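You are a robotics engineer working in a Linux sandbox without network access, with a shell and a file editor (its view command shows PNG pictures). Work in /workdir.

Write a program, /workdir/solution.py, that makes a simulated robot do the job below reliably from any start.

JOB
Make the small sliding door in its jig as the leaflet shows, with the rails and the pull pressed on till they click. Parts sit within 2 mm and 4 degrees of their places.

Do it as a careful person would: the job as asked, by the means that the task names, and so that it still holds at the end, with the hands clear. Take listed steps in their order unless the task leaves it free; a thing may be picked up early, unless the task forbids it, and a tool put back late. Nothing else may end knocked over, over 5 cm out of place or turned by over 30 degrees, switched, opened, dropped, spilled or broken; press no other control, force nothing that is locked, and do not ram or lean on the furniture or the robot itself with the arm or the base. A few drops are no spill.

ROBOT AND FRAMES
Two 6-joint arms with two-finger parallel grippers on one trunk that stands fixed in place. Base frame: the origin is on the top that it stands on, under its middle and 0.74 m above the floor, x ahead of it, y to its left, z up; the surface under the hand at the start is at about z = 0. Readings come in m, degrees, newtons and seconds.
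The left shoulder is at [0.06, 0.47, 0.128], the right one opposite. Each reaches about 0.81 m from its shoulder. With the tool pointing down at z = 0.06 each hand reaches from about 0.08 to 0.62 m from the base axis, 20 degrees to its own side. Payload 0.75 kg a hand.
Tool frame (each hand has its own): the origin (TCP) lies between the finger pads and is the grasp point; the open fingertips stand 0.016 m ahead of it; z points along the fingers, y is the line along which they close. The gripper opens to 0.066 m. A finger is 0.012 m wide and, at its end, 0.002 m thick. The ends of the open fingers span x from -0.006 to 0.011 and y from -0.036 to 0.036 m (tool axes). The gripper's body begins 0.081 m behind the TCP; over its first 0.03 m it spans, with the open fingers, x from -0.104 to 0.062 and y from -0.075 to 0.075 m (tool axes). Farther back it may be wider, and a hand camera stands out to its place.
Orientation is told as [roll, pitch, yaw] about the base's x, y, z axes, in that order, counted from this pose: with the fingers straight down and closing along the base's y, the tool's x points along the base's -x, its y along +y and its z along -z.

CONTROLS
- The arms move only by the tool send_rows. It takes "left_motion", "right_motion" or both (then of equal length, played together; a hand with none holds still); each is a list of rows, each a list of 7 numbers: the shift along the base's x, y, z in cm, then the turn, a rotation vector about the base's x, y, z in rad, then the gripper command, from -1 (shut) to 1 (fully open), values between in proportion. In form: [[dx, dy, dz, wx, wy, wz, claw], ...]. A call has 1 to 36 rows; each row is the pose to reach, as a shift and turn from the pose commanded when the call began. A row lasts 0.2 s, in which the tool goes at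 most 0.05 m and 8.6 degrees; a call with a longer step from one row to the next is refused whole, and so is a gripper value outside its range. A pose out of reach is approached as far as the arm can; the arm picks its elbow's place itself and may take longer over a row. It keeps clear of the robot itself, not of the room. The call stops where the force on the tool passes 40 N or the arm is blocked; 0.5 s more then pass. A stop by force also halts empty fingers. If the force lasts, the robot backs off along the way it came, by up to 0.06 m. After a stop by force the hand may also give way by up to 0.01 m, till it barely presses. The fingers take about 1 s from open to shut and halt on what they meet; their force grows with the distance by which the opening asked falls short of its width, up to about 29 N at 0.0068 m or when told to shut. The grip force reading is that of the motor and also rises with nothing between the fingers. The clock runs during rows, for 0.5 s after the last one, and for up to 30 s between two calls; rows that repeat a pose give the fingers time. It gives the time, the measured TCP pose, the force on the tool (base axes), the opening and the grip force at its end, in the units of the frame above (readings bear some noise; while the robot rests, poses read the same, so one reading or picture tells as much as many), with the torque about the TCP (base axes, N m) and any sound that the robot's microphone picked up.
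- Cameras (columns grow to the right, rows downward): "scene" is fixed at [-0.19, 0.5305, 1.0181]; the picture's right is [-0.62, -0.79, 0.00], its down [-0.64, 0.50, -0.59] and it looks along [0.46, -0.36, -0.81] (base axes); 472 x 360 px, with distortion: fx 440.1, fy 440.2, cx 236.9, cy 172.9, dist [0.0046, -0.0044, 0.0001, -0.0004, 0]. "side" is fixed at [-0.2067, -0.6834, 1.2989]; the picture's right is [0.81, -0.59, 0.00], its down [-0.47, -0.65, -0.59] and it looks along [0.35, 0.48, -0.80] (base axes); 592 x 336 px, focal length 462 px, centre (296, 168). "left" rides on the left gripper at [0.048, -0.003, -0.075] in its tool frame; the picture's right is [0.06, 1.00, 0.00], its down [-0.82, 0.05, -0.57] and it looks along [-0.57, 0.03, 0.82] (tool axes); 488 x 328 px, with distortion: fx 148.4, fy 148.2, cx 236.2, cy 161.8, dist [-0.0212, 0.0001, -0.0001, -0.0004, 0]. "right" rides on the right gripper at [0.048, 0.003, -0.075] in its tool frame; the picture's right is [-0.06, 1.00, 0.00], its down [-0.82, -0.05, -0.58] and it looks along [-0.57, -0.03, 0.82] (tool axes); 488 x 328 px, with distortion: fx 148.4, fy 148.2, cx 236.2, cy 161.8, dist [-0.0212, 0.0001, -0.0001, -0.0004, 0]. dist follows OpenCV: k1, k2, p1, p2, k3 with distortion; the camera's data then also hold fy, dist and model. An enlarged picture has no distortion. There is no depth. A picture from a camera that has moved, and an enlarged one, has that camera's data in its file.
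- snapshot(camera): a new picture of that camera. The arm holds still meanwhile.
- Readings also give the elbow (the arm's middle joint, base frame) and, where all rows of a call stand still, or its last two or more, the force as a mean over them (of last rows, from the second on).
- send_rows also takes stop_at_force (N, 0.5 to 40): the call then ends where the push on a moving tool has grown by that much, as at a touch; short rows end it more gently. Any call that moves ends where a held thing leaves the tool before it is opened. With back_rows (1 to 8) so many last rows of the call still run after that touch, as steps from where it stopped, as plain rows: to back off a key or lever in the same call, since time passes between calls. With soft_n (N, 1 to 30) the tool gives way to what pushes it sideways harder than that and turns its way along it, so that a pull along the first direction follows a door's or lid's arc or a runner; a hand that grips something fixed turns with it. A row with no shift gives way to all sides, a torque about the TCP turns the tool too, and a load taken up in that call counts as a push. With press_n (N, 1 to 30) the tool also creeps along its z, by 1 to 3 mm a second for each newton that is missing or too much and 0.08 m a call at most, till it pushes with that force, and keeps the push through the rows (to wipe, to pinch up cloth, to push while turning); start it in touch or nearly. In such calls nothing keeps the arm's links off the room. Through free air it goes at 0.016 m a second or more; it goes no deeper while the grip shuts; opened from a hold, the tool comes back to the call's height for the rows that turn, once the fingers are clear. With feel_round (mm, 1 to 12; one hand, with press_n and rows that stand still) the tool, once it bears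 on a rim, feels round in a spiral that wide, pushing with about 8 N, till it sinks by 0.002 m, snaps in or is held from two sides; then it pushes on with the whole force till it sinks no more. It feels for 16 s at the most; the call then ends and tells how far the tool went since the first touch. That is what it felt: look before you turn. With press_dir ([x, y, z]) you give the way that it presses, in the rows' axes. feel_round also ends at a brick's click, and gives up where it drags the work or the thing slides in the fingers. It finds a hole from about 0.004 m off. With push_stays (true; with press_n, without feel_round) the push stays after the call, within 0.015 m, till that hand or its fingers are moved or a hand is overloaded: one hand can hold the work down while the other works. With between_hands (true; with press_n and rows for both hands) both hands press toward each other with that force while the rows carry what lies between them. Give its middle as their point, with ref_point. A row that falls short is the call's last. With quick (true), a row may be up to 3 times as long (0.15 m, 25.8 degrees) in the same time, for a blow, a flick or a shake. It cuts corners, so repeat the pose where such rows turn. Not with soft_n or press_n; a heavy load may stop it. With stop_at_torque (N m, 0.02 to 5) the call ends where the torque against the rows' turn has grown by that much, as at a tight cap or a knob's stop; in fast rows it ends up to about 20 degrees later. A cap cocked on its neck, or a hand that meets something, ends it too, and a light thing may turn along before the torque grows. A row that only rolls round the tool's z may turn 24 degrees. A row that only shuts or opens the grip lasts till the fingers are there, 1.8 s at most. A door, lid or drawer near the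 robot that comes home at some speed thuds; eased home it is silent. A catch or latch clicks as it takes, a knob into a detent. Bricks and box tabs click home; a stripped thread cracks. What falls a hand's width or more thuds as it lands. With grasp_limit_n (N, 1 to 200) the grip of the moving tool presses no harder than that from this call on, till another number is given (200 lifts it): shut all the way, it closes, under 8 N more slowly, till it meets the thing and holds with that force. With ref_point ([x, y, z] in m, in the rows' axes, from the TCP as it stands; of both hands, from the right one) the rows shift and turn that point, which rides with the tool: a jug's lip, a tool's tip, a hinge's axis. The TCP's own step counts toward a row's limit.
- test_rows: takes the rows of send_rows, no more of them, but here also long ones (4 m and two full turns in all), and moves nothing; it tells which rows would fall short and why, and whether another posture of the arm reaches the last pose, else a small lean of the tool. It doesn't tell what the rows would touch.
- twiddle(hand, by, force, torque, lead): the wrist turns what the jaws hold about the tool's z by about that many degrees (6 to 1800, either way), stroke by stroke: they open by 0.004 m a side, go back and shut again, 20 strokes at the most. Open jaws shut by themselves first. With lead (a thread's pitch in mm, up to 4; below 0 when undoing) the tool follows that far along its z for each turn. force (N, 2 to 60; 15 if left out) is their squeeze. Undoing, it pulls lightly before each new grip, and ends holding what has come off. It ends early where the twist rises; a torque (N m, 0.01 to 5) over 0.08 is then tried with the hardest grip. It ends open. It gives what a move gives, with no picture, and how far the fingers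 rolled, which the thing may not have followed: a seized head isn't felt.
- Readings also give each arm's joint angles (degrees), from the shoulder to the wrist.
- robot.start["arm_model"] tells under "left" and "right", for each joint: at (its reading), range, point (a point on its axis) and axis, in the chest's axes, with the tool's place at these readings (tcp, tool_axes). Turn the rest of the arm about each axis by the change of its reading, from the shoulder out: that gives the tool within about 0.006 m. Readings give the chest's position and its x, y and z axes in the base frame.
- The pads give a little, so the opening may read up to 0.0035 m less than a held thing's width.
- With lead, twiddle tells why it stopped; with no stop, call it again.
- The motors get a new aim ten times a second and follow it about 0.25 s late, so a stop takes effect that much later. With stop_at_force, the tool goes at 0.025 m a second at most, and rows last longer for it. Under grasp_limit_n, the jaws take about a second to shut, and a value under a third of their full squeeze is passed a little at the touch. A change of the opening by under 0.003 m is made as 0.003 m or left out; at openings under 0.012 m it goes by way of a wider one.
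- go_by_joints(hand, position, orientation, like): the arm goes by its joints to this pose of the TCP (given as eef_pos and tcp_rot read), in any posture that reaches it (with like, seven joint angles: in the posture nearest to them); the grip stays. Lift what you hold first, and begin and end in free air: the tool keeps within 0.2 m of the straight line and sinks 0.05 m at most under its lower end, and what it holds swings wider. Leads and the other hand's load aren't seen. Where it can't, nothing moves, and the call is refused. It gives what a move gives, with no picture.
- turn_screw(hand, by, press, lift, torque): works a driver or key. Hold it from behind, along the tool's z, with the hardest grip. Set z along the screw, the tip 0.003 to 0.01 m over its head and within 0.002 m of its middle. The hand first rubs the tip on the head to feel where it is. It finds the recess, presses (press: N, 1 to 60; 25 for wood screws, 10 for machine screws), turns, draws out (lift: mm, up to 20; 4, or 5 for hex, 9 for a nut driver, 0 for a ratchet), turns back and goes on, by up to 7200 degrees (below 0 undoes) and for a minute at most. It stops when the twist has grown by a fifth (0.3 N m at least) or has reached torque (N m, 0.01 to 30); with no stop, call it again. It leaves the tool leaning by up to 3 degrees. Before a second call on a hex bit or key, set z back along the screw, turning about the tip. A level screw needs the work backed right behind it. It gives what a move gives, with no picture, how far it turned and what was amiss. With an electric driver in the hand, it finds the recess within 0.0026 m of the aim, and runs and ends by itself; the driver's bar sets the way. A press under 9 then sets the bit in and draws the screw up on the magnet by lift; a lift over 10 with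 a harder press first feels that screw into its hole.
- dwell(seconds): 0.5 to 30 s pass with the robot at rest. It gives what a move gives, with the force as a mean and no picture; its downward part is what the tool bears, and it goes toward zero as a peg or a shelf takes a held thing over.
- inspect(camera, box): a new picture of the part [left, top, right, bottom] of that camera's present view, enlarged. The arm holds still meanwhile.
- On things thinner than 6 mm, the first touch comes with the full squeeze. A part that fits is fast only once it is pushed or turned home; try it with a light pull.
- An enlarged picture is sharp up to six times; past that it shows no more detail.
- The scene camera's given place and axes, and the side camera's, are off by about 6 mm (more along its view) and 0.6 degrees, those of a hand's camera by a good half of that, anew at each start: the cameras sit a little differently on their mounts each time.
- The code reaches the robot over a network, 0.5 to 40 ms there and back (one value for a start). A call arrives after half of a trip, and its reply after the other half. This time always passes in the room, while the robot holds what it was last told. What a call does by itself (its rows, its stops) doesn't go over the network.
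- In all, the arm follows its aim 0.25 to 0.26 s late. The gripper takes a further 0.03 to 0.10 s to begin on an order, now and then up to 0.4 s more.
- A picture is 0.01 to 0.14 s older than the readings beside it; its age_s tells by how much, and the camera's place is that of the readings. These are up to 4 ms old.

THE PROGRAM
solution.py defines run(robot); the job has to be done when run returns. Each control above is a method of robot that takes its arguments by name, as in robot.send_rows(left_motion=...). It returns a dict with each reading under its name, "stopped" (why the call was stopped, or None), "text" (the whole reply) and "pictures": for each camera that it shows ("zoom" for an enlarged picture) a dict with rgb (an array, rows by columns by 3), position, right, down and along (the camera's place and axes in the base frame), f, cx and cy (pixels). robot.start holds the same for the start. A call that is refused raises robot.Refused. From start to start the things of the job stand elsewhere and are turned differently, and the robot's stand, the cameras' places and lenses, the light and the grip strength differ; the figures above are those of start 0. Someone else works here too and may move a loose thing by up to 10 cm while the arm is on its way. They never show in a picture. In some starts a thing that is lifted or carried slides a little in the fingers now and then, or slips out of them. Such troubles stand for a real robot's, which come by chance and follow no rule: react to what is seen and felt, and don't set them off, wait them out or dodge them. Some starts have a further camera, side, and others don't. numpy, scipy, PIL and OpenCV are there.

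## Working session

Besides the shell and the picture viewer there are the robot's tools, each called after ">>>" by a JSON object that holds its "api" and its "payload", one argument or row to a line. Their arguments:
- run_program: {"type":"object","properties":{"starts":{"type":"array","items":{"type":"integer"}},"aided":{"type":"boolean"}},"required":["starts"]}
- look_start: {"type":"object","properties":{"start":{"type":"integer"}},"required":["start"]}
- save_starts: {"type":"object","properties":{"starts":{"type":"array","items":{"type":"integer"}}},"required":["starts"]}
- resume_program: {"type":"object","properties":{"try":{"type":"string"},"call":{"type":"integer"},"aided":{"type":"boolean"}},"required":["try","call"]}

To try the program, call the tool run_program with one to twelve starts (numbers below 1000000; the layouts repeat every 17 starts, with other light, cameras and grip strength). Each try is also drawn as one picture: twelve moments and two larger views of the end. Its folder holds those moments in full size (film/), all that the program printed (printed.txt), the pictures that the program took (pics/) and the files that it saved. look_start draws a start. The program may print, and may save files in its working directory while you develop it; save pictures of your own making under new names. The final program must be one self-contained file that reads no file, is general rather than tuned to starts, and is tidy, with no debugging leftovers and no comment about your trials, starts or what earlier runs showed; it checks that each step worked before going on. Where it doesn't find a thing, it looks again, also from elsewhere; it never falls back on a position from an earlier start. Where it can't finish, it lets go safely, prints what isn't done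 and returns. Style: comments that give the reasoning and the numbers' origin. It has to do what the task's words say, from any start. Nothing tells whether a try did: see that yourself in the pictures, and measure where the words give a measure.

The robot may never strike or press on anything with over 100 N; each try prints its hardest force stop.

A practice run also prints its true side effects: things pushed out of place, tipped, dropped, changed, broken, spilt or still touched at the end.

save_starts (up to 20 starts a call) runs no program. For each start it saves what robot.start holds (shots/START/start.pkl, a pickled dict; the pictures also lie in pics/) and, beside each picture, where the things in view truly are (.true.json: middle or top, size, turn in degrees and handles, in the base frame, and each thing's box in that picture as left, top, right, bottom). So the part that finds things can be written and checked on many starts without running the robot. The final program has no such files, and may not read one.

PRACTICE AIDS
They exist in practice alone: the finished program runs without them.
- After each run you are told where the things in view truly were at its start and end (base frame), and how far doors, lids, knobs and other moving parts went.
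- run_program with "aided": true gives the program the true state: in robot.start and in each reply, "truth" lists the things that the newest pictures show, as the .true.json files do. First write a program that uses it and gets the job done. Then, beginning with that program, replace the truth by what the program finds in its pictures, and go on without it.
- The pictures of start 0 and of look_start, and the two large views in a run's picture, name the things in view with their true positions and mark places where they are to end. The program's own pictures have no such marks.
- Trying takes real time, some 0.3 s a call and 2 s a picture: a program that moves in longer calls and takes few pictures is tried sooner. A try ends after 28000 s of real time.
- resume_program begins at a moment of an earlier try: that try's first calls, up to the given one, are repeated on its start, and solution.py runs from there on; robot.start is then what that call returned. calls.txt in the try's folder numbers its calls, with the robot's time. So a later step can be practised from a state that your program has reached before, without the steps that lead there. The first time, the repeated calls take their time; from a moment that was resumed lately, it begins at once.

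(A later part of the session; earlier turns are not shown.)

```bash
cd /workdir/dev; cat p2_shapes.py p3_belief.py
```

```text
# ---------------------------------------------------------------- the things of the job
# All sizes are in metres, measured on the parts. The door's frame lies on the table under the core's middle,
# x along the door toward the pull's hole. A part's frame lies in the middle of its underside, x along it.

JIG = np.array([0.166, 0.0878, 0.013])  # half length, half width, top
CORE = np.array([0.150, 0.0718, 0.018])
POCKET_GAP = 2 * MM  # the dark joint between the jig's top and the core, which can shift by this much
LOOSE = 0.4 * MM  # the play of a strip in the recess
SHADE = 0.8 * MM  # a hard shadow can be as black as a rail, and then moves its outline by about twice this
RECESS_Z = 0.014
HOLE_X, HOLE_R = 0.0951, 0.0124
PEG_HEIGHT = 7 * MM
LEAFLET = np.array([0.195, 0.42, 0.265])  # depth, width and height of its easel, which tips over at a touch

# Colour mixes for Edge. Gloss turns black lacquer grey or even white, so "not black" is lighter or more colourful.
RED, GREEN = (1, 0, 0, 0, 0), (0, 1, 0, 0, 0)
NOT_BLACK = ((0, 0, 0, 1, -0.5), (0, 0, 0, 0.9, -1))
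NOT_BRASS = ((1, -1.3, 0.9, 0, 0), (-0.25, 0, 1, 0, 0))
WOOD, NOT_WOOD = (1, 0, -1, 0, 0), (-0.3, 0, 1, 0, 0)


def circle():
    angle = np.linspace(0, 2 * np.pi, 200)
    return np.c_[np.cos(angle), np.sin(angle), 0 * angle]


def sides(size):
    """Name, outward normal and points of the four upper edges of a block (half length, half width, top)."""
    for axis, name in enumerate(("end", "side")):
        for sign in (-1, 1):
            out, along = sign * np.eye(3)[axis], np.eye(3)[1 - axis] * size
            middle = (out + (0, 0, 1)) * size
            yield name, out, line(middle - along, middle + along)


class Rail:
    period = np.pi  # it fits either way round
    opening = 0.042
    tip_z = 2.5 * MM  # height of the fingertips over the underside in the grip
    rest_z = 0.0
    tilt = (2, 6)
    nearly = 3 * MM

    def __init__(self, name, length, peg, travel, grips):
        self.name, self.size = name, np.array([length / 2, 0.010, 0.012])
        self.peg, self.travel, self.grips = peg, travel, grips

    def edges(self, eye, on_edge=False):
        """The outline only: black faces can't be told from each other."""
        size = self.size[[0, 2, 1]] * (1, 0.5, 2) if on_edge else self.size
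        return [Edge(name, points - (0, 0, size[2] * ((eye - points[0]) @ out > 0)), out, NOT_BLACK, 0.1)
                for name, out, points in sides(size)]

    def fit_on_edge(self, pictures, T):
        """The fit of a rail that stands on a narrow side near T, if it is clearly better than that of a lying one."""
        lying, standing = (Fit(pictures, lambda eye: (self.edges(eye, on_edge), {}), T, spread([10, 10, 6], [2, 4, 5]))
                           for on_edge in (False, True))
        note('onedge', lying=lying.share(), standing=standing.share())  #DEV
        return standing if standing.share() > max(0.6, lying.share() + 0.1) else None

    def lies_upturned(self, pictures, T):
        """Whether the rail, seen at T, shows a peg hole (6 mm wide): a spot that is a quarter darker than all round."""
        ratios = [1.0]
        for picture, x, miss in itertools.product(pictures, (-self.peg, self.peg), (-1.5 * MM, 0, 1.5 * MM)):
            rings = carry(T, np.multiply.outer((2.5 * MM, 7 * MM), circle()) + (x + miss, 0, self.size[2]))
            if picture.shows(rings).all():
                hole, face = picture.colours(picture.project(rings)).mean(-1) + 10
                ratios.append(np.percentile(hole, 30) / np.percentile(face, 15))
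        self.dip = min(ratios); note('holes', ratio=self.dip)  #DEV
        return min(ratios) < 0.75

    @staticmethod
    def likeness(r, g, b):
        """Dark or, under gloss, colder than the table; but not blue."""
        dark, cold = (0.8 - np.maximum(r, g)) / 0.3, (b / (r + 0.01) - 1.1) / 0.15
        return np.minimum(np.maximum(dark, cold), (0.7 - np.abs(b - r)) / 0.3)


class Strip:
    period = 2 * np.pi
    opening = 0.066
    tip_z = -3 * MM
    rest_z = 0.016  # it waits on a block
    size = np.array([0.1345, 0.028, 0.004])
    travel = 0.004
    grips = (0, -0.015, 0.015, -0.03, 0.03)
    nearly = 8 * MM
    tilt = (6, 4)

    def __init__(self, name, hue, mix, notch_side):
        self.name, self.hue, self.mix, self.notch_side = name, hue, mix, notch_side

    def edges(self, eye):
        found = []
        for name, out, points in sides(self.size):
            pieces = [points]
            if out[1] == self.notch_side:
                pieces = [points[points[:, 0] < HOLE_X - 0.016], points[points[:, 0] > HOLE_X + 0.016]]
                arc = circle()[:100] * -self.notch_side
                found.append(HueEdge("notch", arc * HOLE_R + (HOLE_X, *points[0, 1:]), arc, self.mix, 0.1))
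            found += [HueEdge(name, piece, -out, self.mix, 0.1) for piece in pieces]
        return found

    def lies_reversed(self, pictures, T):
        """Whether the strip, seen at T, has more of its colour at the notch than at the spot opposite."""
        notch = circle() * 0.005 * (1.4, 0.8, 0) + (HOLE_X, self.notch_side * 0.0225, self.size[2])
        hues = []
        for spot in carry(T, notch), carry(T, notch * (-1, -1, 1)):
            picture = max(pictures, key=lambda picture: picture.shows(spot).sum())
            colours = picture.colours(picture.project(spot))
            hues.append(np.percentile(colours @ self.hue / (colours.max(1) + 25), 75))
        note('notch', hues=hues)  #DEV
        return hues[0] > hues[1]

    def likeness(self, r, g, b):
        return (self.hue[0] * r + self.hue[1] * g + self.hue[2] * b - 0.15) / 0.3


class Pull:
    name = "pull"
    period = 0  # round
    opening = 0.060
    tip_z = 4.5 * MM
    tilt = (12, 12)
    rest_z = 0.0
    size = np.array([0.020, 0.020, 0.0145])
    travel = boss = 0.011  # the length of the plug under the flange
    cup_r, cup_z, floor_z = 0.0114, 0.0128, 0.0044
    grips = (0,)
    nearly = 6 * MM

    def edges(self, eye):
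        out = circle()
        rim = out * self.size + (0, 0, self.boss)
        rim[np.sum((eye - rim) * out, 1) < 0, 2] += 1.8 * MM  # the far outline is where the flange's bevel begins
        found = [Edge("side", rim[i:i + 50], out[i:i + 50], NOT_BRASS, 0.08, 0.3 * MM) for i in range(0, 200, 50)]
        far = carry(flat(0, 0, 0, np.arctan2(eye[0], -eye[1])), out[:100])  # here the cup shows its dark wall
        return found + [Edge("cup", far * self.cup_r + (0, 0, self.cup_z), far, RED, 0.1)]

    @staticmethod
    def likeness(r, g, b):
        return np.minimum((g - b) / (g + 0.15) / 0.35, (g / (r + 0.02) - 0.55) / 0.15)


BLUE_STRIP = Strip("blue strip", (-1, 0, 1), (-0.75, 0, 1, 0, 0), -1)
RED_STRIP = Strip("red strip", (1, -1, 0), (1, -1.25, 0, 0, 0), 1)
LONG_RAIL = Rail("long rail", 0.300, 0.110, PEG_HEIGHT, (0.095, 0.107, 0.06, 0.02))
SHORT_RAIL = Rail("short rail", 0.103, 0.032, 0.012, (0, -0.015, 0.015, -0.03, 0.03, -0.042, 0.042))
PULL = Pull()
KINDS = (BLUE_STRIP, RED_STRIP, LONG_RAIL, SHORT_RAIL, PULL)


def bulk(size, T, margin, as_backdrop=False):
    """The box round a block at pose T."""
    return T @ flat(0, 0, size[2] / 2), size * (1, 1, 0.5) + margin, as_backdrop


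def corners(kind):
    return kind.size * [(-1, -1, 0), (-1, 1, 0), (1, -1, 0), (1, 1, 0)]


def jig_edges(eye):
    """A flank that faces the eye is shaded wood, between the light top and the table."""
    found = []
    for _, out, top in sides(JIG):
        if (eye - top[0]) @ out > 0:
            found += [Edge("jig", top, -out, RED, 0.08, LOOSE), Edge("jig", top * (1, 1, 0), out, NOT_WOOD, 0.1, SHADE)]
        else:
            found.append(Edge("jig", top, -out, WOOD, 0.08, LOOSE))
    pocket = sides(np.r_[CORE[:2] + POCKET_GAP, JIG[2]])
    return found + [Edge("jig", top, out, RED, 0.15, LOOSE) for _, out, top in pocket if (eye - top[0]) @ out > 0]


def core_edges():
    """The core is paler than the jig and than its own flanks and hole."""
    hole = Edge("hole", circle() * HOLE_R + (HOLE_X, 0, RECESS_Z), circle(), GREEN, 0.06)
    return [hole] + [Edge("core", top, -out, GREEN, 0.06) for _, out, top in sides(CORE)]


# ---------------------------------------------------------------- finding things on the table

class TableMap:
    """The table from above, pieced together from pictures; colours are relative to the table's own."""

    CELL = 3 * MM
    LOW, HIGH = np.array([-0.06, -0.63]), np.array([0.66, 0.63])  # the table top

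    def __init__(self, views):
        x, y = (np.arange(low, high, self.CELL) for low, high in zip(self.LOW, self.HIGH))
        self.points = np.stack(np.meshgrid(x, y, [RECESS_Z]), -1)[:, :, 0].astype(np.float32)
        self.taken, total, weights = [], 0.0, 1e-9
        for picture, camera in views:
            seen = carry(inv(camera), self.points)
            shown, colours = picture.shows(seen), picture.colours(picture.project(seen))
            weight = shown / np.sum(seen ** 2, -1) ** 2  # near views are sharper and less slanted
            colours = np.log(np.maximum(colours, 10))  # so that gloss in one view doesn't outweigh the others
            total, weights = total + weight[..., None] * (colours - np.median(colours[shown], 0)), weights + weight
        self.colours = np.exp(np.moveaxis(total, -1, 0) / weights)

    def parts(self, kind, fitted, obstacles):
        """Poses, best first, of rectangles that look like this kind of part all along and unlike it all round."""
        def score(bands, a, b):
            around = 1.5 * np.maximum(*bands(3, 2 * b + 6, a + 4, 1)) + np.maximum(*bands(1.6 * a, 3, b + 3.5, 0))
            return np.minimum(*bands(0.9 * a, 1.6 * b, a / 2, 1)) - 0.7 * around

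        image = np.clip(kind.likeness(*self.colours), 0, 1)
        for other, T in fitted + self.taken:
            if other is kind or (isinstance(other, Rail) and isinstance(kind, Rail)):
                image[np.all(np.abs(carry(inv(T), self.points))[..., :2] < other.size[:2] + 0.008, -1)] = 0
        # Neither the robot nor a drawing on the leaflet is a part.
        return self.search(image, kind.size, score, 0.25, free=obstacles.distance(self.points) > 0.01)

    def jigs(self):
        """Glare can make the core as light as the table, but the jig's frame stays more orange than either."""
        def score(bands, a, b):
            frame = [*bands(5, 2 * b, a - 2, 1), *bands(2 * a, 5, b - 2, 0)]
            return np.mean(frame, 0) + np.min(frame, 0)

        red, _, blue = self.colours
        orange = np.clip(1 - blue / (red + 0.01), -0.2, 0.3) * (red > 0.7)
        return self.search(np.clip((orange - cv2.blur(orange, (21, 21))) / 0.06, -0.3, 1), JIG, score, 0.2)

    def leaflet(self):
        """The pose of the leaflet's lower edge, x pointing behind it: there the table gives way to light, cold paper.

        It stands beyond the work and faces the robot.
        """
        def score(bands, a, b):
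            # The edge of a drawing would have more paper within 9 cm before it.
            return np.subtract(*bands(2 * a, 7, 4, 0)) - bands(2 * a, 23, 19, 0)[1]

        red, _, blue = self.colours
        paper = np.clip(np.minimum((blue / (red + 0.01) - 1.06) / 0.12, (red - 0.75) / 0.15), 0, 1)
        paper *= np.clip((self.HIGH[0] - self.points[..., 0]) / 0.1, 0, 1)  # the table's border is no such edge
        self.paper = paper  #DEV
        found = self.search(paper, np.array([LEAFLET[1] / 2, 0.02]), score, 0.35, (50 * DEG, 130 * DEG))[:1]
        return [T @ flat(0, 0, 0, -np.pi / 2) for _, T in found]

    def search(self, image, size, score, least, yaws=(0, np.pi), free=True):
        """The peaks of a score over place and yaw; bands() gives it the means of a pair of opposite patches."""
        def bands(length, width, offset, axis):
            mean = cv2.blur(turned, (int(length) | 1, int(width) | 1))
            return np.roll(mean, round(offset), axis), np.roll(mean, -round(offset), axis)

        a, b = size[:2] / self.CELL
        shape, span = image.shape[::-1], int(np.hypot(*image.shape))
        best, best_yaw = np.zeros(image.shape), np.zeros(image.shape)
        for yaw in np.linspace(*yaws, int(min(60, 2 * a)), endpoint=False):
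            turn = cv2.getRotationMatrix2D((shape[0] / 2, shape[1] / 2), yaw / DEG, 1)
            turn[:, 2] += (span - np.array(shape)) / 2
            turned = cv2.warpAffine(image.astype(np.float32), turn, (span, span))
            scores = cv2.warpAffine(score(bands, a, b), turn, shape, flags=cv2.WARP_INVERSE_MAP)
            best_yaw[scores > best] = yaw
            best = np.maximum(best, scores * free)
        found = []
        while best.max() > least and len(found) < 5:
            row, col = np.unravel_index(best.argmax(), best.shape)
            yaw = best_yaw[row, col]
            found.append((best[row, col], flat(*(self.LOW + self.CELL * np.array([col, row])), 0, yaw)))
            covered = cv2.boxPoints(((float(col), float(row)), (3 * a, 3 * b), float(yaw / DEG)))
            cv2.fillPoly(best, [covered.astype(np.int32)], 0)
        return found


# ---------------------------------------------------------------- what is believed about the arms and the things

class Belief:
    """A Kalman filter over named blocks of six numbers."""

    def __init__(self):
        self.mean, self.cov = {}, np.zeros((0, 0))

    def span(self, name):
        first = 6 * list(self.mean).index(name)
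        return slice(first, first + 6)

    def renew(self, name, cov, keep=0.0):
        """Forgets a block, all but the share `keep`, and gives it the spread cov instead."""
        if name not in self.mean:
            self.mean[name], self.cov = np.zeros(6), np.pad(self.cov, (0, 6))
        self.scale(name, np.full(6, keep))
        self.loosen(name, (1 - keep ** 2) * cov)

    def scale(self, name, factors):
        self.mean[name] = self.mean[name] * factors
        self.cov[self.span(name)] *= factors[:, None]
        self.cov[:, self.span(name)] *= factors

    def loosen(self, name, cov):
        self.cov[self.span(name), self.span(name)] += cov

    def slopes(self, function, names):
        """How the pose function(mean) moves, in its own frame, with each number."""
        back, out = inv(function(self.mean)), np.zeros((6, len(self.cov)))
        for name in names:
            moved = np.array([back @ function({**self.mean, name: self.mean[name] + 1e-6 * d}) for d in np.eye(6)])
            out[:, self.span(name)] = moved[:, (0, 1, 2, 2, 0, 1), (3, 3, 3, 1, 2, 0)].T * 1e6
        return out

    def predict(self, function, names):
        slopes = self.slopes(function, names)
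        return function(self.mean), slopes @ self.cov @ slopes.T + spread(0.01, 0.01)

    def update(self, function, names, fit):
        """Takes in a fit of the pose function(mean); repeated, because the first corrections are degrees large."""
        before = now = np.concatenate(list(self.mean.values()))
        basis, slope = np.linalg.qr(fit.slope)
        for _ in range(3):
            rows = slope @ self.slopes(function, names)
            miss = basis.T @ fit.miss - slope @ to_vec(inv(fit.T) @ function(self.mean)) + rows @ (now - before)
            gain = self.cov @ rows.T @ np.linalg.inv(rows @ self.cov @ rows.T + np.eye(6))
            now = before + gain @ miss
            self.mean = dict(zip(self.mean, now.reshape(-1, 6)))
        rest = np.eye(len(now)) - gain @ rows
        self.cov = rest @ self.cov @ rest.T + gain @ gain.T


class Chain:
    """One arm's kinematics from robot.start["arm_model"]; its third entry is no joint."""

    JOINTS = [0, 1, 3, 4, 5, 6]

    def __init__(self, model, chest):
        self.axes, self.points, at = (np.array(model[key])[self.JOINTS] for key in ("axis", "point", "at"))
        self.at, self.chest = at * DEG, pose(chest)
        self.tool = pose(model["tcp"], Rotation.from_matrix(np.transpose(model["tool_axes"])).as_rotvec())
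        self.shoulder = self.points[1] + chest
        self.sign = np.sign(self.shoulder[1])  # the right arm is the left one's mirror image

    def links(self, angles):
        links = [self.chest]
        for axis, point, angle in zip(self.axes, self.points, angles - self.at):
            turn = pose(turn=axis * angle)
            turn[:3, 3] = point - turn[:3, :3] @ point
            links.append(links[-1] @ turn)
        return np.array(links[1:])

    def forward(self, angles):
        return self.links(angles)[-1] @ self.tool

    def swing(self, angles, turns):
        """The motion, in the base frame, that these turns of the joints give the hand."""
        return self.forward(angles + turns) @ inv(self.forward(angles))

    def jacobian(self, angles):
        links = self.links(angles)
        axes = np.einsum("jab,jb->ja", links[:, :3, :3], self.axes)
        points = np.einsum("jab,jb->ja", links[:, :3, :3], self.points) + links[:, :3, 3]
        return np.c_[np.cross(axes, (links[-1] @ self.tool)[:3, 3] - points), axes].T

    def bearing(self, T):
        return np.arctan2(*(carry(T, WRIST) - self.shoulder)[1::-1])

    def roll(self, T):
        """About the last joint's angle for a tool that points down."""
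        return wrap(heading_of(T) - self.bearing(T))

    def stretch(self, T):
        return np.linalg.norm(carry(T, WRIST) - self.shoulder)

    def inverse(self, goal):
        angles = np.array([-self.sign * self.bearing(goal), 0, 90 * DEG, 0, 90 * DEG, self.sign * self.roll(goal)])
        for _ in range(12):
            J = self.jacobian(angles)
            step = np.linalg.solve(J.T @ J + 1e-4 * np.eye(6), J.T @ gap(goal, self.forward(angles)))
            angles = angles + step / max(1, 2 * np.abs(step).max())
        return angles


# The hand in its tool frame. A hand's heading is the way that its camera looks, the tool's -x.
DOWN = np.diag([-1.0, 1, -1, 1])  # the tool pointing down with heading 0
WRIST = np.array([0, 0, -0.2])
TIP = np.array([2.7, 0, 16]) * MM  # between the fingertips
# Corners of a finger, y counted from its pad: tip front, tip back, tip outside, up the outside, up the back.
FINGER = np.array([[7.67, 0, 16.2], [-2.17, -0.1, 16], [7.68, 1.93, 16.18], [17.03, 22.03, -30.23],
                   [-26.73, 6.76, -51.71]]) * MM
FULL_OPENING = 0.066
# Balls (x, y, z, radius) that cover the fingers, the gripper's body and the camera.
HAND_BALLS = np.array([[0, -30, -40, 30], [0, 30, -40, 30], [0, -55, -95, 30], [0, 55, -95, 30], [-80, 0, -100, 30],
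                       [35, 0, -90, 30]]) * MM


def heading_of(T):
    return np.arctan2(-T[0, 1], T[1, 1])


def hand_pose(tip, heading, lean=0.0):
    """The tool with its fingertips at a point; a lean above 0 swings the hand over toward its heading."""
    return flat(*tip, heading) @ pose(turn=(0, lean, 0)) @ DOWN @ pose(-TIP)


def finger_edges(opening):
    front, back, outside, up_outside, up_back = FINGER
    lines = [(front, back, (0, -1, 0)), (outside, 0.2 * outside + 0.8 * up_outside, (0, 1, 1)),
             (back, 0.2 * back + 0.8 * up_back, (0, -1, 0))]
    return [Edge("finger", (line(a, b) + (0, opening / 2, 0)) * mirror, np.multiply(side, mirror), NOT_BLACK[0], 0.2)
            for mirror in ((1, 1, 1), (1, -1, 1)) for a, b, side in lines]


def blank_fingers(picture, mount, opening):
    outline = np.r_[FINGER[[3, 2, 0, 1, 4]], [[-0.03, 0.007, -0.085], [0.02, 0.06, -0.075], [0.017, 0.15, -0.03]]]
    for mirror in ((1, 1, 1), (1, -1, 1)):
        uv = picture.project(carry(inv(mount), (outline + (0, opening / 2, 0)) * mirror)).round().astype(np.int32)
        cv2.fillPoly(picture.blind, [uv], 1)
        cv2.polylines(picture.blind, [uv], True, 1, int(3 + 0.025 * picture.f[0]))


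class Posture:
    """An arm's readings at one moment, and where its tool and camera then truly were."""

    def __init__(self, side, chain, reply):
        self.side, self.chain = side, chain
        turn = Rotation.from_euler("xyz", reply[side + "_tcp_rot"], degrees=True).as_rotvec()
        self.read = pose(reply[side + "_eef_pos"], turn) @ DOWN
        self.angles = np.array(reply[side + "_joint angles"])[Chain.JOINTS] * DEG
        self.opening, self.force = reply[side + "_width"], np.array(reply[side + "_wrist_force"])
        self.rounding = inv(chain.forward(self.angles)) @ self.read
        jacobian = chain.jacobian(self.angles)
        self.levers = jacobian[2]  # a joint sags in proportion to the weight's lever on it
        self.push = np.r_[self.force, reply[side + "_moment"]] @ jacobian[:, 1] / self.levers[1]

    def tool(self, mean):
        angles = self.angles + mean[self.side, "joints"] + mean[self.side, "sag"] * self.levers
        true = self.chain.forward(angles) @ self.rounding
        return from_vec(mean[self.side, "stand"]) @ true @ from_vec(mean[self.side, "play"])

    def camera(self, mean):
        return self.tool(mean) @ self.chain.mount @ from_vec(mean[self.side, "mount"])
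```

```bash
cd /workdir/dev; cat p4_arm.py; cat exp.py; cat rec2.py; cat ed.py; cat ../S ../L
```

```text
# ---------------------------------------------------------------- moving an arm

FULL_STRETCH = 0.597  # from shoulder to wrist; the straight arm gives 0.606
TRAVEL_Z = 0.06  # for the lowest point: 3 cm over the finished door, less the centimetre that the arm hangs low
TOUCH = 8  # N of downward push; the joints' friction alone reads as up to 5
FIRM = 33  # N; a fit takes up to 25, and the arm stops by itself at 40
PLAY = spread(0.7, 0.2)  # the part of the tool's error that changes from posture to posture


class Trouble(Exception):
    """A step didn't go as planned."""


class Obstacles:
    """What stands taller than the parts: the robot's mast and bases, the leaflet, and the walls round the table."""

    def __init__(self):
        self.bases, self.leaflets = [], []

    def distance(self, points):
        x, y, z = np.moveaxis(points, -1, 0)
        gaps = [np.hypot(x, y) - np.where(z < 0.08, 0.05, 0.03), 0.68 - x, 0.66 - np.abs(y)]
        gaps += [np.hypot(x - base[0], y - base[1]) - 0.085 for base in self.bases]
        for T in self.leaflets:
            x, y, z = np.moveaxis(carry(inv(T), points), -1, 0)
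            before_face = z * np.sin(25 * DEG) - x * np.cos(25 * DEG)  # it leans back by more than that
            gaps.append(np.max([before_face, np.abs(y) - LEAFLET[1] / 2, z - LEAFLET[2]], 0))
        return np.min(gaps, 0)

    def room(self, tools, balls):
        """For each tool pose, the least gap to the balls (x, y, z, radius) that ride with the tool."""
        return np.min(self.distance(np.array([carry(T, balls[:, :3]) for T in tools])) - balls[:, 3], -1)


class Arm:
    """One arm. Goals are true poses; `aim` is the commanded pose, in the terms of the readings."""

    def __init__(self, robot, side, belief, obstacles):
        self.robot, self.side, self.belief, self.obstacles = robot, side, belief, obstacles
        self.chain = Chain(robot.start["arm_model"][side], robot.start["chest position"])
        obstacles.bases.append(self.chain.shoulder)
        self.load = None
        self.now = Posture(side, self.chain, robot.start)
        self.chain.mount = inv(self.now.read) @ Picture(robot.start["pictures"][side]).given
        self.aim, self.claw, self.clicked, self.parked = self.now.read, 1.0, False, False
        # The readings are some degrees off. Constant offsets of the joints, most at the wrist, explain nearly all.
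        about_shoulder = adjoint(pose(self.chain.shoulder))
        doubts = {"joints": np.diag((np.array([0.8, 1, 1, 2.5, 2, 3]) * DEG) ** 2), "sag": np.eye(6) * (1.5 * DEG) ** 2,
                  "stand": about_shoulder @ spread(2.5, 0.3) @ about_shoulder.T, "play": PLAY,
                  "mount": spread([2.5, 2.5, 5], 0.35)}
        self.names = [(side, name) for name in doubts]
        for name, cov in zip(self.names, doubts.values()):
            belief.renew(name, cov)

    @property
    def tool(self):
        return self.now.tool(self.belief.mean)

    @property
    def camera(self):
        return self.now.camera(self.belief.mean)

    def rows(self, path):
        return {self.side + "_motion": [[*map(float, gap(T, self.aim) * (100, 100, 100, 1, 1, 1)), self.claw] for T in path]}

    def call(self, control, **arguments):
        try:
            reply = getattr(self.robot, control)(**arguments)
        except self.robot.Refused as refusal:
            raise Trouble(f"the robot refused {control}: {refusal}")
        if any(sound in str(reply.get("heard")) for sound in ("snap", "click")):
            self.clicked, self.load = True, None  # the part now belongs to the door and mustn't be carried off
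        return reply

    def send(self, path, **options):
        """Plays a list of aims; tells whether the call ran to its end."""
        reply = self.call("send_rows", **self.rows(path), **options)
        before, self.now = self.now, Posture(self.side, self.chain, reply)
        # After a stop, a row out of reach or a search by feel, the robot counts on from where the tool is.
        self.aim = self.now.read if reply["stopped"] or options or "out of reach" in reply["text"] else path[-1]
        self.parked = False
        travel = np.linalg.norm(self.now.angles - before.angles)
        self.belief.renew((self.side, "play"), PLAY, keep=np.exp(-travel / (60 * DEG)))
        if self.load and self.now.opening < self.load.kind.size[1]:
            name, self.load = self.load.kind.name, None
            raise Trouble(f"the {name} slipped out of the fingers")
        return not reply["stopped"]

    def grip(self, opening):
        self.claw = float(2 * opening / FULL_OPENING - 1)
        self.send([self.aim] * 3)

    def holds(self, width):
        return -5 * MM < self.now.opening - width < 2 * MM  # the pads give by up to 3.5 mm

    def reachable(self, goal):
        """The goal, drawn in toward the shoulder as far as need be."""
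        arm = carry(goal, WRIST) - self.chain.shoulder
        share = np.sqrt(FULL_STRETCH ** 2 - arm[2] ** 2) / np.linalg.norm(arm[:2])
        return shifted(goal, arm * (1, 1, 0) * min(0, share - 1))

    def aim_for(self, goal):
        """The reading at which the tool would truly be at the goal."""
        mean = self.belief.mean
        goal = inv(from_vec(mean[self.side, "stand"])) @ self.reachable(goal)
        angles = self.chain.inverse(goal)
        errors = mean[self.side, "joints"] + mean[self.side, "sag"] * self.chain.jacobian(angles)[2]
        return self.chain.swing(angles, -errors) @ goal

    def way(self, start, end, step, turn_step):
        """Aims along a straight line, turning the way round that the last joint allows."""
        turn = sum(sign * (self.chain.bearing(T) + self.chain.roll(T)) for sign, T in ((1, end), (-1, start)))
        shift, tilt = np.split(gap(shifted(end, 0, (0, 0, -turn)), start), 2)
        count = int(max(np.linalg.norm(shift) / step, (abs(turn) + np.linalg.norm(tilt)) / turn_step)) + 1
        shares = np.r_[np.arange(0.5, count) / count, 1]
        return [shifted(shifted(start, s * shift, s * tilt), 0, (0, 0, s * turn)) for s in shares]

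    def allows(self, goal):
        """Whether the robot would let the tool come down to this goal."""
        end = self.aim_for(goal)
        path = self.way(self.aim, self.aim_for(raised(goal, 0.06)), 1.0, 60 * DEG) + [end]
        reply = self.call("test_rows", **self.rows(path))
        note('test', n=len(path), reply=str(reply)[:400])  #DEV
        return f"row {len(path)}:" not in reply["text"]

    def move(self, goal, step=0.03):
        """Goes straight to a goal in free air and comes to rest."""
        end = self.aim_for(goal)
        for _ in range(4):  # a call takes 36 rows at most
            path = self.way(self.aim, end, step, 7 * DEG)
            if not self.send(path[:24] + path[:24][-1:]):
                raise Trouble(f"the {self.side} arm was stopped on its way")
            if len(path) <= 24:
                break
        # The aim is only reckoned, so it is drawn toward the reading; that keeps errors from adding up.
        self.aim = shifted(self.aim, *np.split(0.25 * gap(self.now.read, self.aim), 2))

    def aloft(self, tool):
        """The pose, raised till the fingertips and the load are at travelling height even if they droop by 2 degrees."""
        points = np.r_[[TIP], carry(self.load.held, corners(self.load.kind))] if self.load else TIP[None]
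        lowest = np.min(carry(tool, points)[:, 2] - 2 * DEG * np.linalg.norm(points, axis=1))
        return raised(tool, max(0, TRAVEL_Z - lowest))

    def rise(self):
        """Goes up to travelling height; a load within 4 cm of something is drawn away from it, lest it rub."""
        def room(tool):
            return min(0.04, self.obstacles.distance(carry(tool @ self.load.held, corners(self.load.kind))).min())

        goal = self.aloft(self.tool)
        if goal[2, 3] > self.tool[2, 3] + 0.02:
            goals = [shifted(goal, (x, y, 0)) for x, y in itertools.product((0, -0.015, 0.015), repeat=2)]
            self.move(max(goals, key=room) if self.load else goal, step=0.015)

    def risk(self, route):
        """Grows steeply as the hand or its load comes within 5 cm of something along a route, a little with length."""
        balls = HAND_BALLS
        if self.load:
            outline = np.concatenate([corners(self.load.kind) * (share, 1, 1) for share in (1 / 3, 1)])
            balls = np.r_[balls, np.c_[carry(self.load.held, outline), np.zeros(8)]]
        tools = [T for start, end in zip(route, route[1:]) for T in self.way(start, end, 0.03, 10 * DEG)]
        return np.sum((np.maximum(0.05 - self.obstacles.room(tools, balls), 0) / 0.02) ** 4) + 0.03 * len(tools)

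    def travel(self, goal):
        """Up, across and down to the goal; across by way of the free middle of the table if that is safer."""
        self.rise()
        start, end = self.tool, self.reachable(self.aloft(goal))
        routes = [[start, end]]
        if self.risk(routes[0]) > 1:
            for x, y in itertools.product((0.22, 0.29, 0.36), (0.05, 0.15, 0.25, 0.35, 0.45)):
                via = np.array([x, y * self.chain.sign, max(start[2, 3], end[2, 3])])
                unturned, turned = (shifted(T, via - T[:3, 3]) for T in (start, end))
                routes += [[start, *middle, end] for middle in ([unturned], [turned], [unturned, turned])]
        route = min(routes, key=self.risk)
        if len(routes) > 1: note('route', straight=self.risk(routes[0]), best=self.risk(route), via=[T[:3, 3] * 1000 for T in route])  #DEV
        for T in route[1:]:
            self.move(T)
        if goal[2, 3] < end[2, 3]:
            self.move(goal, step=0.01)

    def park(self):
        if not self.parked:
            self.travel(hand_pose((0.30, self.chain.shoulder[1], 0.25), 0))
            self.parked = True

    def nudge(self, step, point=np.eye(4), rows=1):
        """Shifts and turns the aim about a frame that rides with the tool."""
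        step = np.asarray(step, float)
        return self.send([shifted(self.aim @ point, *np.split(step * (i + 1) / rows, 2)) @ inv(point)
                          for i in range(rows)])

    def steer(self, goal, point=np.eye(4), within=2 * MM):
        """Eases a frame that rides with the tool down to its goal; tells whether it got there without a touch.

        The joints stick until the aim is some millimetres ahead, so each step adds a share of what is missing.
        """
        limit = np.repeat([3 * MM, DEG], 3)
        for steps in range(50):
            miss = gap(goal, self.tool @ point)
            aside = np.linalg.norm(miss * (1, 1, 0, 0.1, 0.1, 0.1))
            note('steer', miss=miss * U, push=self.now.push, lag=gap(self.now.read, self.aim) * U)  #DEV
            if aside < within * max(1, steps / 15) and miss[2] > -0.6 * MM:
                return True
            step = np.clip(miss * (0.7, 0.7, 0.5, 0.4, 0.4, 0.6), -limit, limit)
            if self.now.push > TOUCH or not self.nudge(step, point):
                break
        return False

    def over(self, goal, height):
        """The pose from which the shoulder alone swings a frame down by this height to its goal."""
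        arm = goal[:3, 3] - self.chain.shoulder
        turn = np.cross(arm, (0, 0, height)) / np.sum(arm[:2] ** 2)
        return shifted(goal, np.cross(turn, arm), turn)

    def bend(self, turns):
        return self.send([self.chain.swing(self.now.angles, turns) @ self.aim])

    def align(self, goal, point, lever, within):
        """Turns the wrist's joints till the shoulder alone would land the frame on its goal."""
        lag = gap(self.now.read, self.aim)[:2]
        for steps in range(30):
            J = self.chain.jacobian(self.now.angles + self.belief.mean[self.side, "joints"])[:, [1, 3, 4, 5]]
            J[:3] += np.cross(J[3:].T, self.tool[:3, :3] @ point[:3, 3]).T
            turns = np.linalg.solve(J[[0, 1, 2, 5]], gap(goal, self.tool @ point)[[0, 1, 2, 5]])[1:]
            moves = J[:, 1:].T * turns[:, None] * (1, 1, 0, 0, 0, lever)
            note('align', aside=moves.sum(0)[[0, 1, 5]] * 1000, turns=turns / DEG * 10, miss=gap(goal, self.tool @ point) * U)  #DEV
            if np.linalg.norm(moves.sum(0)) < within * (1 + steps / 15):
                break
            if np.linalg.norm(gap(self.now.read, self.aim)[:2] - lag) > 0.01:
                raise Trouble(f"the {self.side} hand is caught on something")
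            turns *= np.linalg.norm(moves, axis=1) > within / 2
            self.bend(np.r_[0, 0, 0, np.clip(0.7 * turns, -0.5 * DEG, 0.5 * DEG)])

    def sink(self, height, point, force=TOUCH):
        """Lowers a frame by the shoulder alone to a height, or till it pushes with that force or something clicks."""
        for _ in range(60):
            left = (self.tool @ point)[2, 3] - height
            note('sink', left=left * 1000, at=to_vec(self.tool @ point) * U, F=self.now.force, push=self.now.push, k=self.clicked)  #DEV
            if left < 0.5 * MM or self.clicked or self.now.push > force or np.linalg.norm(self.now.force) > FIRM:
                return
            if not self.dip(np.clip(left, MM, 2 * MM)):
                return

    def feel(self, reach_mm):
        """Feels round, pushing lightly, till what is under the tool drops into its place."""
        self.ease()
        self.send([self.aim] * 3, press_n=12, feel_round=reach_mm, press_dir=[0, 0, -1])

    def ease(self):
        """Takes the push off, so that the hand doesn't jump when it lets go."""
        for _ in range(20):
            if self.now.push > 4:
                self.dip(-2 * MM)

    def back_off(self):
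        """Leaves the work the way the hand came down on it."""
        self.ease()
        self.dip(-0.015)
        self.rise()

    def drag(self, shift):
        """Draws the tool along what it touches, pushing with 5 to 10 N."""
        start, length = self.tool[:3, 3], np.linalg.norm(shift)
        for _ in range(5 + int(length / (1.5 * MM))):
            note('drag', went=(self.tool[:3, 3] - start) * 1000, want=shift * 1000, push=self.now.push)  #DEV
            if (self.tool[:3, 3] - start) @ shift > length ** 2:
                return
            lift = np.clip(self.now.push - 7.5, -3, 3) * 0.5 * MM
            self.nudge([*shift[:2] / length * 1.5 * MM, lift, 0, 0, 0])

    def dip(self, depth):
        return self.bend(np.eye(6)[1] * depth / -self.now.levers[1])

    def picture(self, box=None):
        if box is None:
            picture = Picture(self.call("snapshot", camera=self.side)["pictures"][self.side])
        else:
            picture = Picture(self.call("inspect", camera=self.side, box=box)["pictures"]["zoom"])
        blank_fingers(picture, inv(self.tool) @ self.camera, self.now.opening)
        return picture

    def pictures(self):
        """The band behind and before the fingers at twice the size, and the whole view."""
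        return [self.picture(box) for box in ([114, 0, 358, 164], [114, 150, 358, 314], None)]

    def find_fingers(self):
        """Learns how the camera sits on the hand."""
        def seen(mean):
            return inv(self.now.camera(mean)) @ self.now.tool(mean)

        picture = self.picture([110, 100, 370, 275])
        picture.blind[:] = 0
        fit = Fit([picture], lambda eye: (finger_edges(self.now.opening), {}), *self.belief.predict(seen, self.names))
        if fit.share() > 0.6:
            self.belief.update(seen, self.names, fit)

STEPS[:] = [(SHORT_RAIL, STEPS[3][1])]
_put = Job.put; _n = [0]
def _spill(self, part, plan):
    if _n[0] > len(self.fitted): return _put(self, part, plan)
    _n[0] += 1; arm = plan.arm
    if 0:
        self.turn_over(part); arm = part.holder
        _put(self, part, self.destination(part.kind, part.pose, arm, inv(part.held), []))
    else:
        p = self.origin[:3, 3]; b = np.arctan2(*(p - arm.chain.shoulder)[1::-1])
        up = hand_pose((p[0], p[1], 0.16), b + np.pi / 2)
        tool = flat(p[0], p[1], 0.095, b) @ pose(turn=(0, -95 * DEG, 0)) @ hand_pose((0, 0, 0), np.pi / 2)
        arm.travel(up); aim = arm.aim; end = raised(tool, 0.015)
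        way = [shifted(aim, *np.split(gap(end, aim) * s, 2)) for s in np.linspace(0, 1, 25)]
        arm.send(way); arm.load = None; arm.grip(0.066)
        arm.nudge([*(-0.045 * arm.tool[:3, 2]), 0, 0, 0], rows=1); arm.nudge([0, 0, .04, 0, 0, 0], rows=2); end = arm.aim
        arm.send([shifted(end, *np.split(gap(aim, end) * s, 2)) for s in np.linspace(0, 1, 25)])
    raise Trouble("spilled")
Job.put = _spill


import pickle as _pk, time as _tm
U = np.r_[[1000] * 3, [57.2958] * 3]
np.set_printoptions(precision=1, suppress=True, linewidth=250, floatmode='fixed')
_S = dict(call=0, pic=0, t=0)
_log = open('log.txt', 'w'); _f = open('log.pkl', 'wb')
def _fmt(v):
    if isinstance(v, np.ndarray): return '[' + ' '.join(f'{x:.1f}' for x in v.ravel()) + ']'
    if isinstance(v, (float, np.floating)): return f'{v:.4g}'
    if isinstance(v, dict): return '{' + ' '.join(f'{k}:{_fmt(x)}' for k, x in sorted(v.items())) + '}'
    if isinstance(v, (list, tuple)): return '/'.join(map(_fmt, v))
    return str(v)
def note(name, fit=None, **kw):
    if name == 'seen': _S['kind'] = kw['kind']
    if fit is not None and hasattr(fit, 'probes'):
        p = fit.probes; uv = p.each(Picture.project, carry(fit.T, p.points))
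        for n in np.unique(p.source):
            _pk.dump(('note:fit', dict(pic=_S['pic'] - len(p.pictures) + 1 + n, uv=uv[p.source == n], hit=fit.hit[p.source == n]), None), _f)
        kw['found'] = {str(n): (int(fit.hit[fit.names == n].sum()), int((fit.names == n).sum())) for n in set(fit.names)}
    if name in ('hover', 'touch', 'light', 'felt', 'twist', 'down', 'lies', 'pressed', 'DONE', 'held', 'TROUBLE') and 'moved' in _S: kw['T'] = _S['moved']
    print(f"c{_S['call']} p{_S['pic']} t{_S['t']:.0f} {name}", *(f'{k}={_fmt(v)}' for k, v in kw.items()), file=_log, flush=True)
def keep_map(t):
    np.save(f"map{_S['call']}.npy", t.colours.astype(np.float16))
class _Rec:
    def __init__(s, robot):
        s._r = robot; s.start = robot.start; s.Refused = robot.Refused; s._put('start', {}, robot.start)
    def _put(s, name, kw, r):
        if isinstance(r, dict):
            r = dict(r); r['pictures'] = {c: {**p, 'rgb': cv2.imencode('.png', p['rgb'], [cv2.IMWRITE_PNG_COMPRESSION, 1])[1].tobytes()} for c, p in (r.get('pictures') or {}).items()}
        _pk.dump((name, kw, r), _f); _f.flush()
    def __getattr__(s, name):
        f = getattr(s._r, name)
        def call(**kw):
            _S['call'] += 1
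            try: r = f(**kw)
            except s.Refused as e:
                s._put(name, kw, str(e)); note('REFUSED', why=str(e)); raise
            _S['pic'] += name in ('snapshot', 'inspect'); _S['t'] = r.get('time', _S['t'])
            s._put(name, kw, r)
            for t in r.get('truth') or []:
                if 'centre' not in t: continue
                key = f"{t['name'].split()[0]}:" + ','.join(str(round(v)) for v in (*np.multiply(t['centre'], 1000), t.get('yaw', 0), t.get('tilt', 0)))
                if key not in _S.get('last', {key}) and t['name'].split()[-1] == _S.get('kind', '').split(' ')[-1] and (key not in _S['ever'] or not r.get('pictures') and not _S['fresh']): _S['moved'] = key
                _S.setdefault('next', set()).add(key); _S.setdefault('ever', set()).add(key)
            _S['last'], _S['next'], _S['fresh'] = _S.get('next', set()), set(), bool(r.get('pictures'))
            if name != 'send_rows' and r.get('heard'): note('HEARD', what=r['heard'], by=name)
            if name == 'send_rows':
                odd = [l for l in r['text'].split('\n') if l and not l.startswith(('left_', 'right_', 'chest', 'time', 'truth', 'stops so far')) and 'joints allow' not in l]
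                if odd or r['stopped']: note('TEXT', text=' | '.join(odd)[:300])
            return r
        return call
def _wrap(name):
    f = getattr(Job, name)
    def g(s, arm, pictures, part=None, *more):
        n = arm.now
        _pk.dump(('note:state', dict(name=name, pic=_S['pic'], n=len(pictures), since=[p.since for p in pictures], more=more, side=arm.side, now={k: v for k, v in vars(n).items() if k != 'chain'}, mean=dict(s.belief.mean), cov=s.belief.cov,
                  anchor=s.anchor, fitted=[(k.name, T) for k, T in s.fitted], part=part and (part.kind.name, part.anchor, bool(part.holder))), None), _f)
        return f(s, arm, pictures, part, *more)
    setattr(Job, name, g)
_wrap('see_door'); _wrap('see_part')
_run = run
def run(robot):
    _run(_Rec(robot)); note('end', cpu=_tm.process_time())
def sub(f,a,b,n=1):
    s=open(f).read(); assert a in s,(f,a); open(f,'w').write(s.replace(a,b) if n==0 else s.replace(a,b,n))
def between(f,a,b,new):
    """replace from the start of a up to (not including) b"""
    s=open(f).read(); i=s.index(a); j=s.index(b,i+1) if b else len(s); open(f,'w').write(s[:i]+new+s[j:])
#!/usr/bin/env python
"""S RUNNO : one line per start, and the setbacks"""
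import sys,glob,re
for d in sorted(glob.glob(f'/workdir/runs/{sys.argv[1]}_*'),key=lambda d:int(d.split('start')[1])):
    n=int(d.split('start')[1]);p=[l for l in open(d+'/printed.txt').read().split('\n') if l]
    try: L=open(d+'/log.txt').read().split('\n')
    except OSError: L=[]
    print(n,f'(L{n%17})',open(d+'/calls.txt').read().split('\n')[-2][:16],'picks',sum(' gripped ' in l for l in L),'felt',sum(' felt ' in l for l in L),'settle',sum(' settle ' in l for l in L),'|',p[-1][:80] if p else '')
    for l in ([l for l in L if 'TROUBLE' in l or ('TEXT' in l and 'stopped' in l and 'first touch' not in l) or 'REFUSED' in l] if L else p[:-1])[:7]: print('    ',l[:130])
#!/bin/bash
# L run [pattern-to-drop]; N=max lines, W=width, K=keep pattern
grep -Ev "${2:- steer | fit .*good=True| seen | test | sink | align | held }" /workdir/runs/${1/_/_start}/log.txt | grep -v 'TEXT text=stops so far: [0-9]*, the hardest at [0-9]* N$' | grep -E "${K:-.}" | sed 's/ t[0-9]* / /' | cut -c1-${W:-170} | head -${N:-45}
```

```bash
cd /workdir/dev; sed -n 345,372p p5_job.py; ../S 024 2>&1 | cut -c1-160; ls ../runs | tail -8; K='onedge|TROUBLE|drag|lies|holes|gripped|DONE' N=70 W=150 ../L 024_81
```

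```text
    def pick(self, part, arm, grip):
        kind = part.kind
        self.view(arm, part, heading_of(part.pose @ grip))
        arm.travel(raised(part.pose @ grip, HOVER))
        if not self.see_part(arm, arm.pictures(), part):
            raise Trouble(f"the {kind.name} has moved")
        arm.grip(self.finger_room(kind, part.pose, grip))
        if not arm.steer(raised(part.pose @ grip, 0.016), within=1.5 * MM):
            raise Trouble(f"the hand can't get over the {kind.name}")
        arm.steer(part.pose @ grip, within=4 * MM)
        held = inv(arm.tool) @ part.pose
        along, _, up, _, pitch, _ = to_vec(grip @ held)
        if kind.tip_z - up > kind.size[2] - MM:
            self.blocked.append(carry(part.pose @ grip, TIP))
            raise Trouble(f"the fingers can't get down beside the {kind.name}")
        arm.ease()
        arm.grip(0)
        if isinstance(kind, Rail) and arm.holds(kind.size[2]):
            self.topple(arm)
            raise Trouble(f"the {kind.name} stood on its edge")
        if not arm.holds(2 * kind.size[1]):
            raise Trouble(f"the fingers missed the {kind.name}")
        note('gripped', w=arm.now.opening, miss=to_vec(grip @ held) * U, tip=carry(inv(held), TIP) * 1000)  #DEV
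        # The closing fingers centre the part and square it up, so only the errors in their plane remain.
        held = inv(grip) @ pose((along, 0, up), (0, pitch, 0)) if kind.period else shifted(held, (0, -held[1, 3], 0))
        part.rest(held, spread([3 if isinstance(kind, Rail) else 1, 1, 1], [1, 1, 0.5]), arm)
        arm.load, self.origin = part, part.pose
        arm.rise()
57 (L6) 230 237.3 s send picks 2 felt 0 settle 0 | TypeError: Job.topple() missing 2 required positional arguments: 'top' and 'head
     c75 p28 t93 TROUBLE why=spilled T=short:404,-155,10,101,90
68 (L0) 437 444.2 s send picks 5 felt 0 settle 0 | The door is assembled.
     c76 p28 t94 TROUBLE why=spilled T=short:365,-319,6,10,0
     c245 p73 t259 TROUBLE why=spilled T=short:353,-469,6,-156,0
73 (L5) 389 404.0 s send picks 4 felt 0 settle 0 | The door is assembled.
     c76 p28 t93 TROUBLE why=spilled T=short:85,-220,6,91,0
     c257 p73 t274 TROUBLE why=spilled T=short:373,-405,6,27,0
81 (L13) 2319 2591.3 s se picks 13 felt 30 settle 0 | Not done: short rail.
     c77 p28 t95 TROUBLE why=spilled T=short:445,-357,6,29,0
     c242 p73 t253 TROUBLE why=spilled T=short:370,-261,10,130,90
     c522 p128 t535 TROUBLE why=the short rail isn't where it was expected T=long:338,52,27,-76,170
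     c819 p179 t895 TROUBLE why=the short rail won't go down into its place T=short:286,123,53,-87,7
     c1053 p215 t1204 TROUBLE why=the short rail won't go down into its place T=short:252,93,56,-95,7
     c1796 p308 t1966 TROUBLE why=the short rail won't go down into its place T=short:294,108,52,89,4
     c2154 p363 t2390 TROUBLE why=the short rail won't go down into its place T=short:311,129,54,-89,176
023_start68
023_start73
023_start76
023_start80
024_start57
024_start68
024_start73
024_start81
c67 p25 gripped w=0.019 miss=[0.9 -0.1 -0.0 0.0 -0.1 0.0] tip=[-0.9 0.1 2.5]
c77 p28 TROUBLE why=spilled T=short:445,-357,6,29,0
c113 p46 onedge lying=0.7321 standing=0.67
c113 p46 lies kind=short rail at=[-327.0 -164.0 0.0 0.0 -0.0 29.5] T=short:445,-357,6,29,0
c113 p46 holes ratio=1
c142 p52 gripped w=0.019 miss=[1.0 -1.4 0.1 -0.1 0.0 0.0] tip=[-1.0 1.4 2.4]
c193 p58 DONE kind=short rail T=short:280,-171,24,90,0
c201 p64 onedge lying=0.8158 standing=0.537
c201 p64 lies kind=short rail at=[-228.2 -96.7 0.0 -0.0 0.0 -9.4] T=short:280,-171,24,90,0
c201 p64 holes ratio=1
c232 p70 gripped w=0.019 miss=[0.9 -0.4 -0.2 -0.2 -0.1 -0.3] tip=[-0.9 0.4 2.7]
c242 p73 TROUBLE why=spilled T=short:370,-261,10,130,90
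c278 p91 onedge lying=0.5935 standing=0.7778
c299 p91 drag went=[0.0 0.0 0.0] want=[13.4 8.7 0.2] push=10.34
c300 p91 drag went=[0.0 -0.0 -0.0] want=[13.4 8.7 0.2] push=10.25
c301 p91 drag went=[0.1 0.0 -0.0] want=[13.4 8.7 0.2] push=7.97
c302 p91 drag went=[0.7 0.3 0.2] want=[13.4 8.7 0.2] push=9.021
c303 p91 drag went=[3.0 2.0 0.8] want=[13.4 8.7 0.2] push=8.21
c304 p91 drag went=[4.4 2.8 1.1] want=[13.4 8.7 0.2] push=6.778
c305 p91 drag went=[6.0 4.0 1.4] want=[13.4 8.7 0.2] push=7.503
c306 p91 drag went=[7.5 4.9 1.5] want=[13.4 8.7 0.2] push=6.808
c307 p91 drag went=[9.1 5.8 1.5] want=[13.4 8.7 0.2] push=7.376
c308 p91 drag went=[10.7 7.2 1.0] want=[13.4 8.7 0.2] push=8.668
c309 p91 drag went=[11.6 7.6 0.7] want=[13.4 8.7 0.2] push=5.279
c310 p91 drag went=[13.7 8.8 -0.0] want=[13.4 8.7 0.2] push=5.764
c325 p97 onedge lying=0.08696 standing=0
c325 p97 lies kind=short rail at=[637.8 -324.6 0.0 0.0 0.0 -63.5] T=short:381,-254,6,34,0
c334 p103 onedge lying=0.375 standing=0.4144
c334 p103 lies kind=short rail at=[232.4 140.0 0.0 0.0 0.0 -26.4] T=short:381,-254,6,34,0
c342 p109 onedge lying=0.7561 standing=0.7179
c342 p109 lies kind=short rail at=[253.0 -47.3 0.0 -0.0 0.0 9.4] T=short:381,-254,6,34,0
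c342 p109 holes ratio=1
c372 p115 gripped w=0.019 miss=[-0.5 0.4 -0.3 0.1 -0.0 -0.1] tip=[0.5 -0.4 2.8]
c522 p128 onedge lying=0.3964 standing=0.5492
c522 p128 lies kind=short rail at=[138.2 1.0 21.0 -0.0 0.0 -89.9] T=long:338,52,27,-76,170
c522 p128 TROUBLE why=the short rail isn't where it was expected T=long:338,52,27,-76,170
c559 p146 onedge lying=0.8167 standing=0.5913
c559 p146 lies kind=short rail at=[-224.5 -99.3 0.0 -0.0 0.0 34.4] T=long:338,52,27,-76,170
c559 p146 holes ratio=1
c590 p152 gripped w=0.019 miss=[-0.7 0.4 -0.5 0.1 0.1 -0.0] tip=[0.7 -0.4 3.0]
c658 p167 gripped w=0.019 miss=[0.4 0.8 -0.2 -0.0 -0.1 0.3] tip=[-0.4 -0.8 2.7]
c819 p179 TROUBLE why=the short rail won't go down into its place T=short:286,123,53,-87,7
c869 p197 onedge lying=0.8167 standing=0.4545
c869 p197 lies kind=short rail at=[28.8 3.3 13.3 -2.0 0.8 -3.2] T=short:278,0,20,177,0
c869 p197 holes ratio=0.9763
c898 p203 gripped w=0.0191 miss=[0.9 1.0 0.8 0.2 -0.0 -0.1] tip=[-0.9 -1.0 1.8]
c1053 p215 TROUBLE why=the short rail won't go down into its place T=short:252,93,56,-95,7
c1105 p233 onedge lying=0.6583 standing=0
c1105 p233 lies kind=short rail at=[30.8 -2.8 13.5 -1.9 0.8 -4.1] T=short:283,0,20,176,0
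c1105 p233 holes ratio=1
c1137 p239 gripped w=0.019 miss=[1.1 -2.4 0.7 -0.1 0.2 -0.3] tip=[13.8 2.5 1.8]
c1323 p255 onedge lying=0 standing=0
c1323 p255 lies kind=short rail at=[143.6 0.3 15.5 -6.3 -5.7 90.1] T=short:280,108,31,-92,8
c1323 p255 holes ratio=1
c1353 p261 gripped w=0.0191 miss=[-0.9 0.7 0.4 0.1 0.2 0.0] tip=[0.9 -0.7 2.1]
c1435 p276 gripped w=0.019 miss=[1.6 0.1 0.3 0.1 -0.3 -0.1] tip=[-16.6 -0.1 2.2]
c1562 p289 onedge lying=0.5766 standing=0
c1562 p289 lies kind=short rail at=[140.9 0.1 26.5 0.9 -10.1 -90.7] T=long:331,56,24,-89,180
c1562 p289 holes ratio=1
c1647 p296 gripped w=0.0191 miss=[0.1 -0.8 0.4 -0.2 -0.1 -0.0] tip=[-0.1 0.8 2.1]
c1796 p308 TROUBLE why=the short rail won't go down into its place T=short:294,108,52,89,4
c1846 p326 onedge lying=0.5133 standing=0.3613
c1846 p326 lies kind=short rail at=[143.7 -14.0 18.0 0.0 -0.0 88.0] T=short:297,108,34,86,4
c1846 p326 holes ratio=0.3411
c1875 p332 gripped w=0.0189 miss=[-0.1 0.2 -0.1 -0.2 -0.1 0.2] tip=[0.1 -0.3 2.6]
c1983 p351 gripped w=0.0189 miss=[-0.9 0.3 1.8 -0.2 0.3 -0.0] tip=[15.9 -0.3 0.7]
c2154 p363 TROUBLE why=the short rail won't go down into its place T=short:311,129,54,-89,176
c2202 p381 onedge lying=0.07143 standing=0.06034
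c2202 p381 lies kind=short rail at=[167.6 -89.0 0.0 0.0 0.0 31.7] T=short:276,-1,29,175,150
c2210 p387 onedge lying=0.395 standing=0.4425
```

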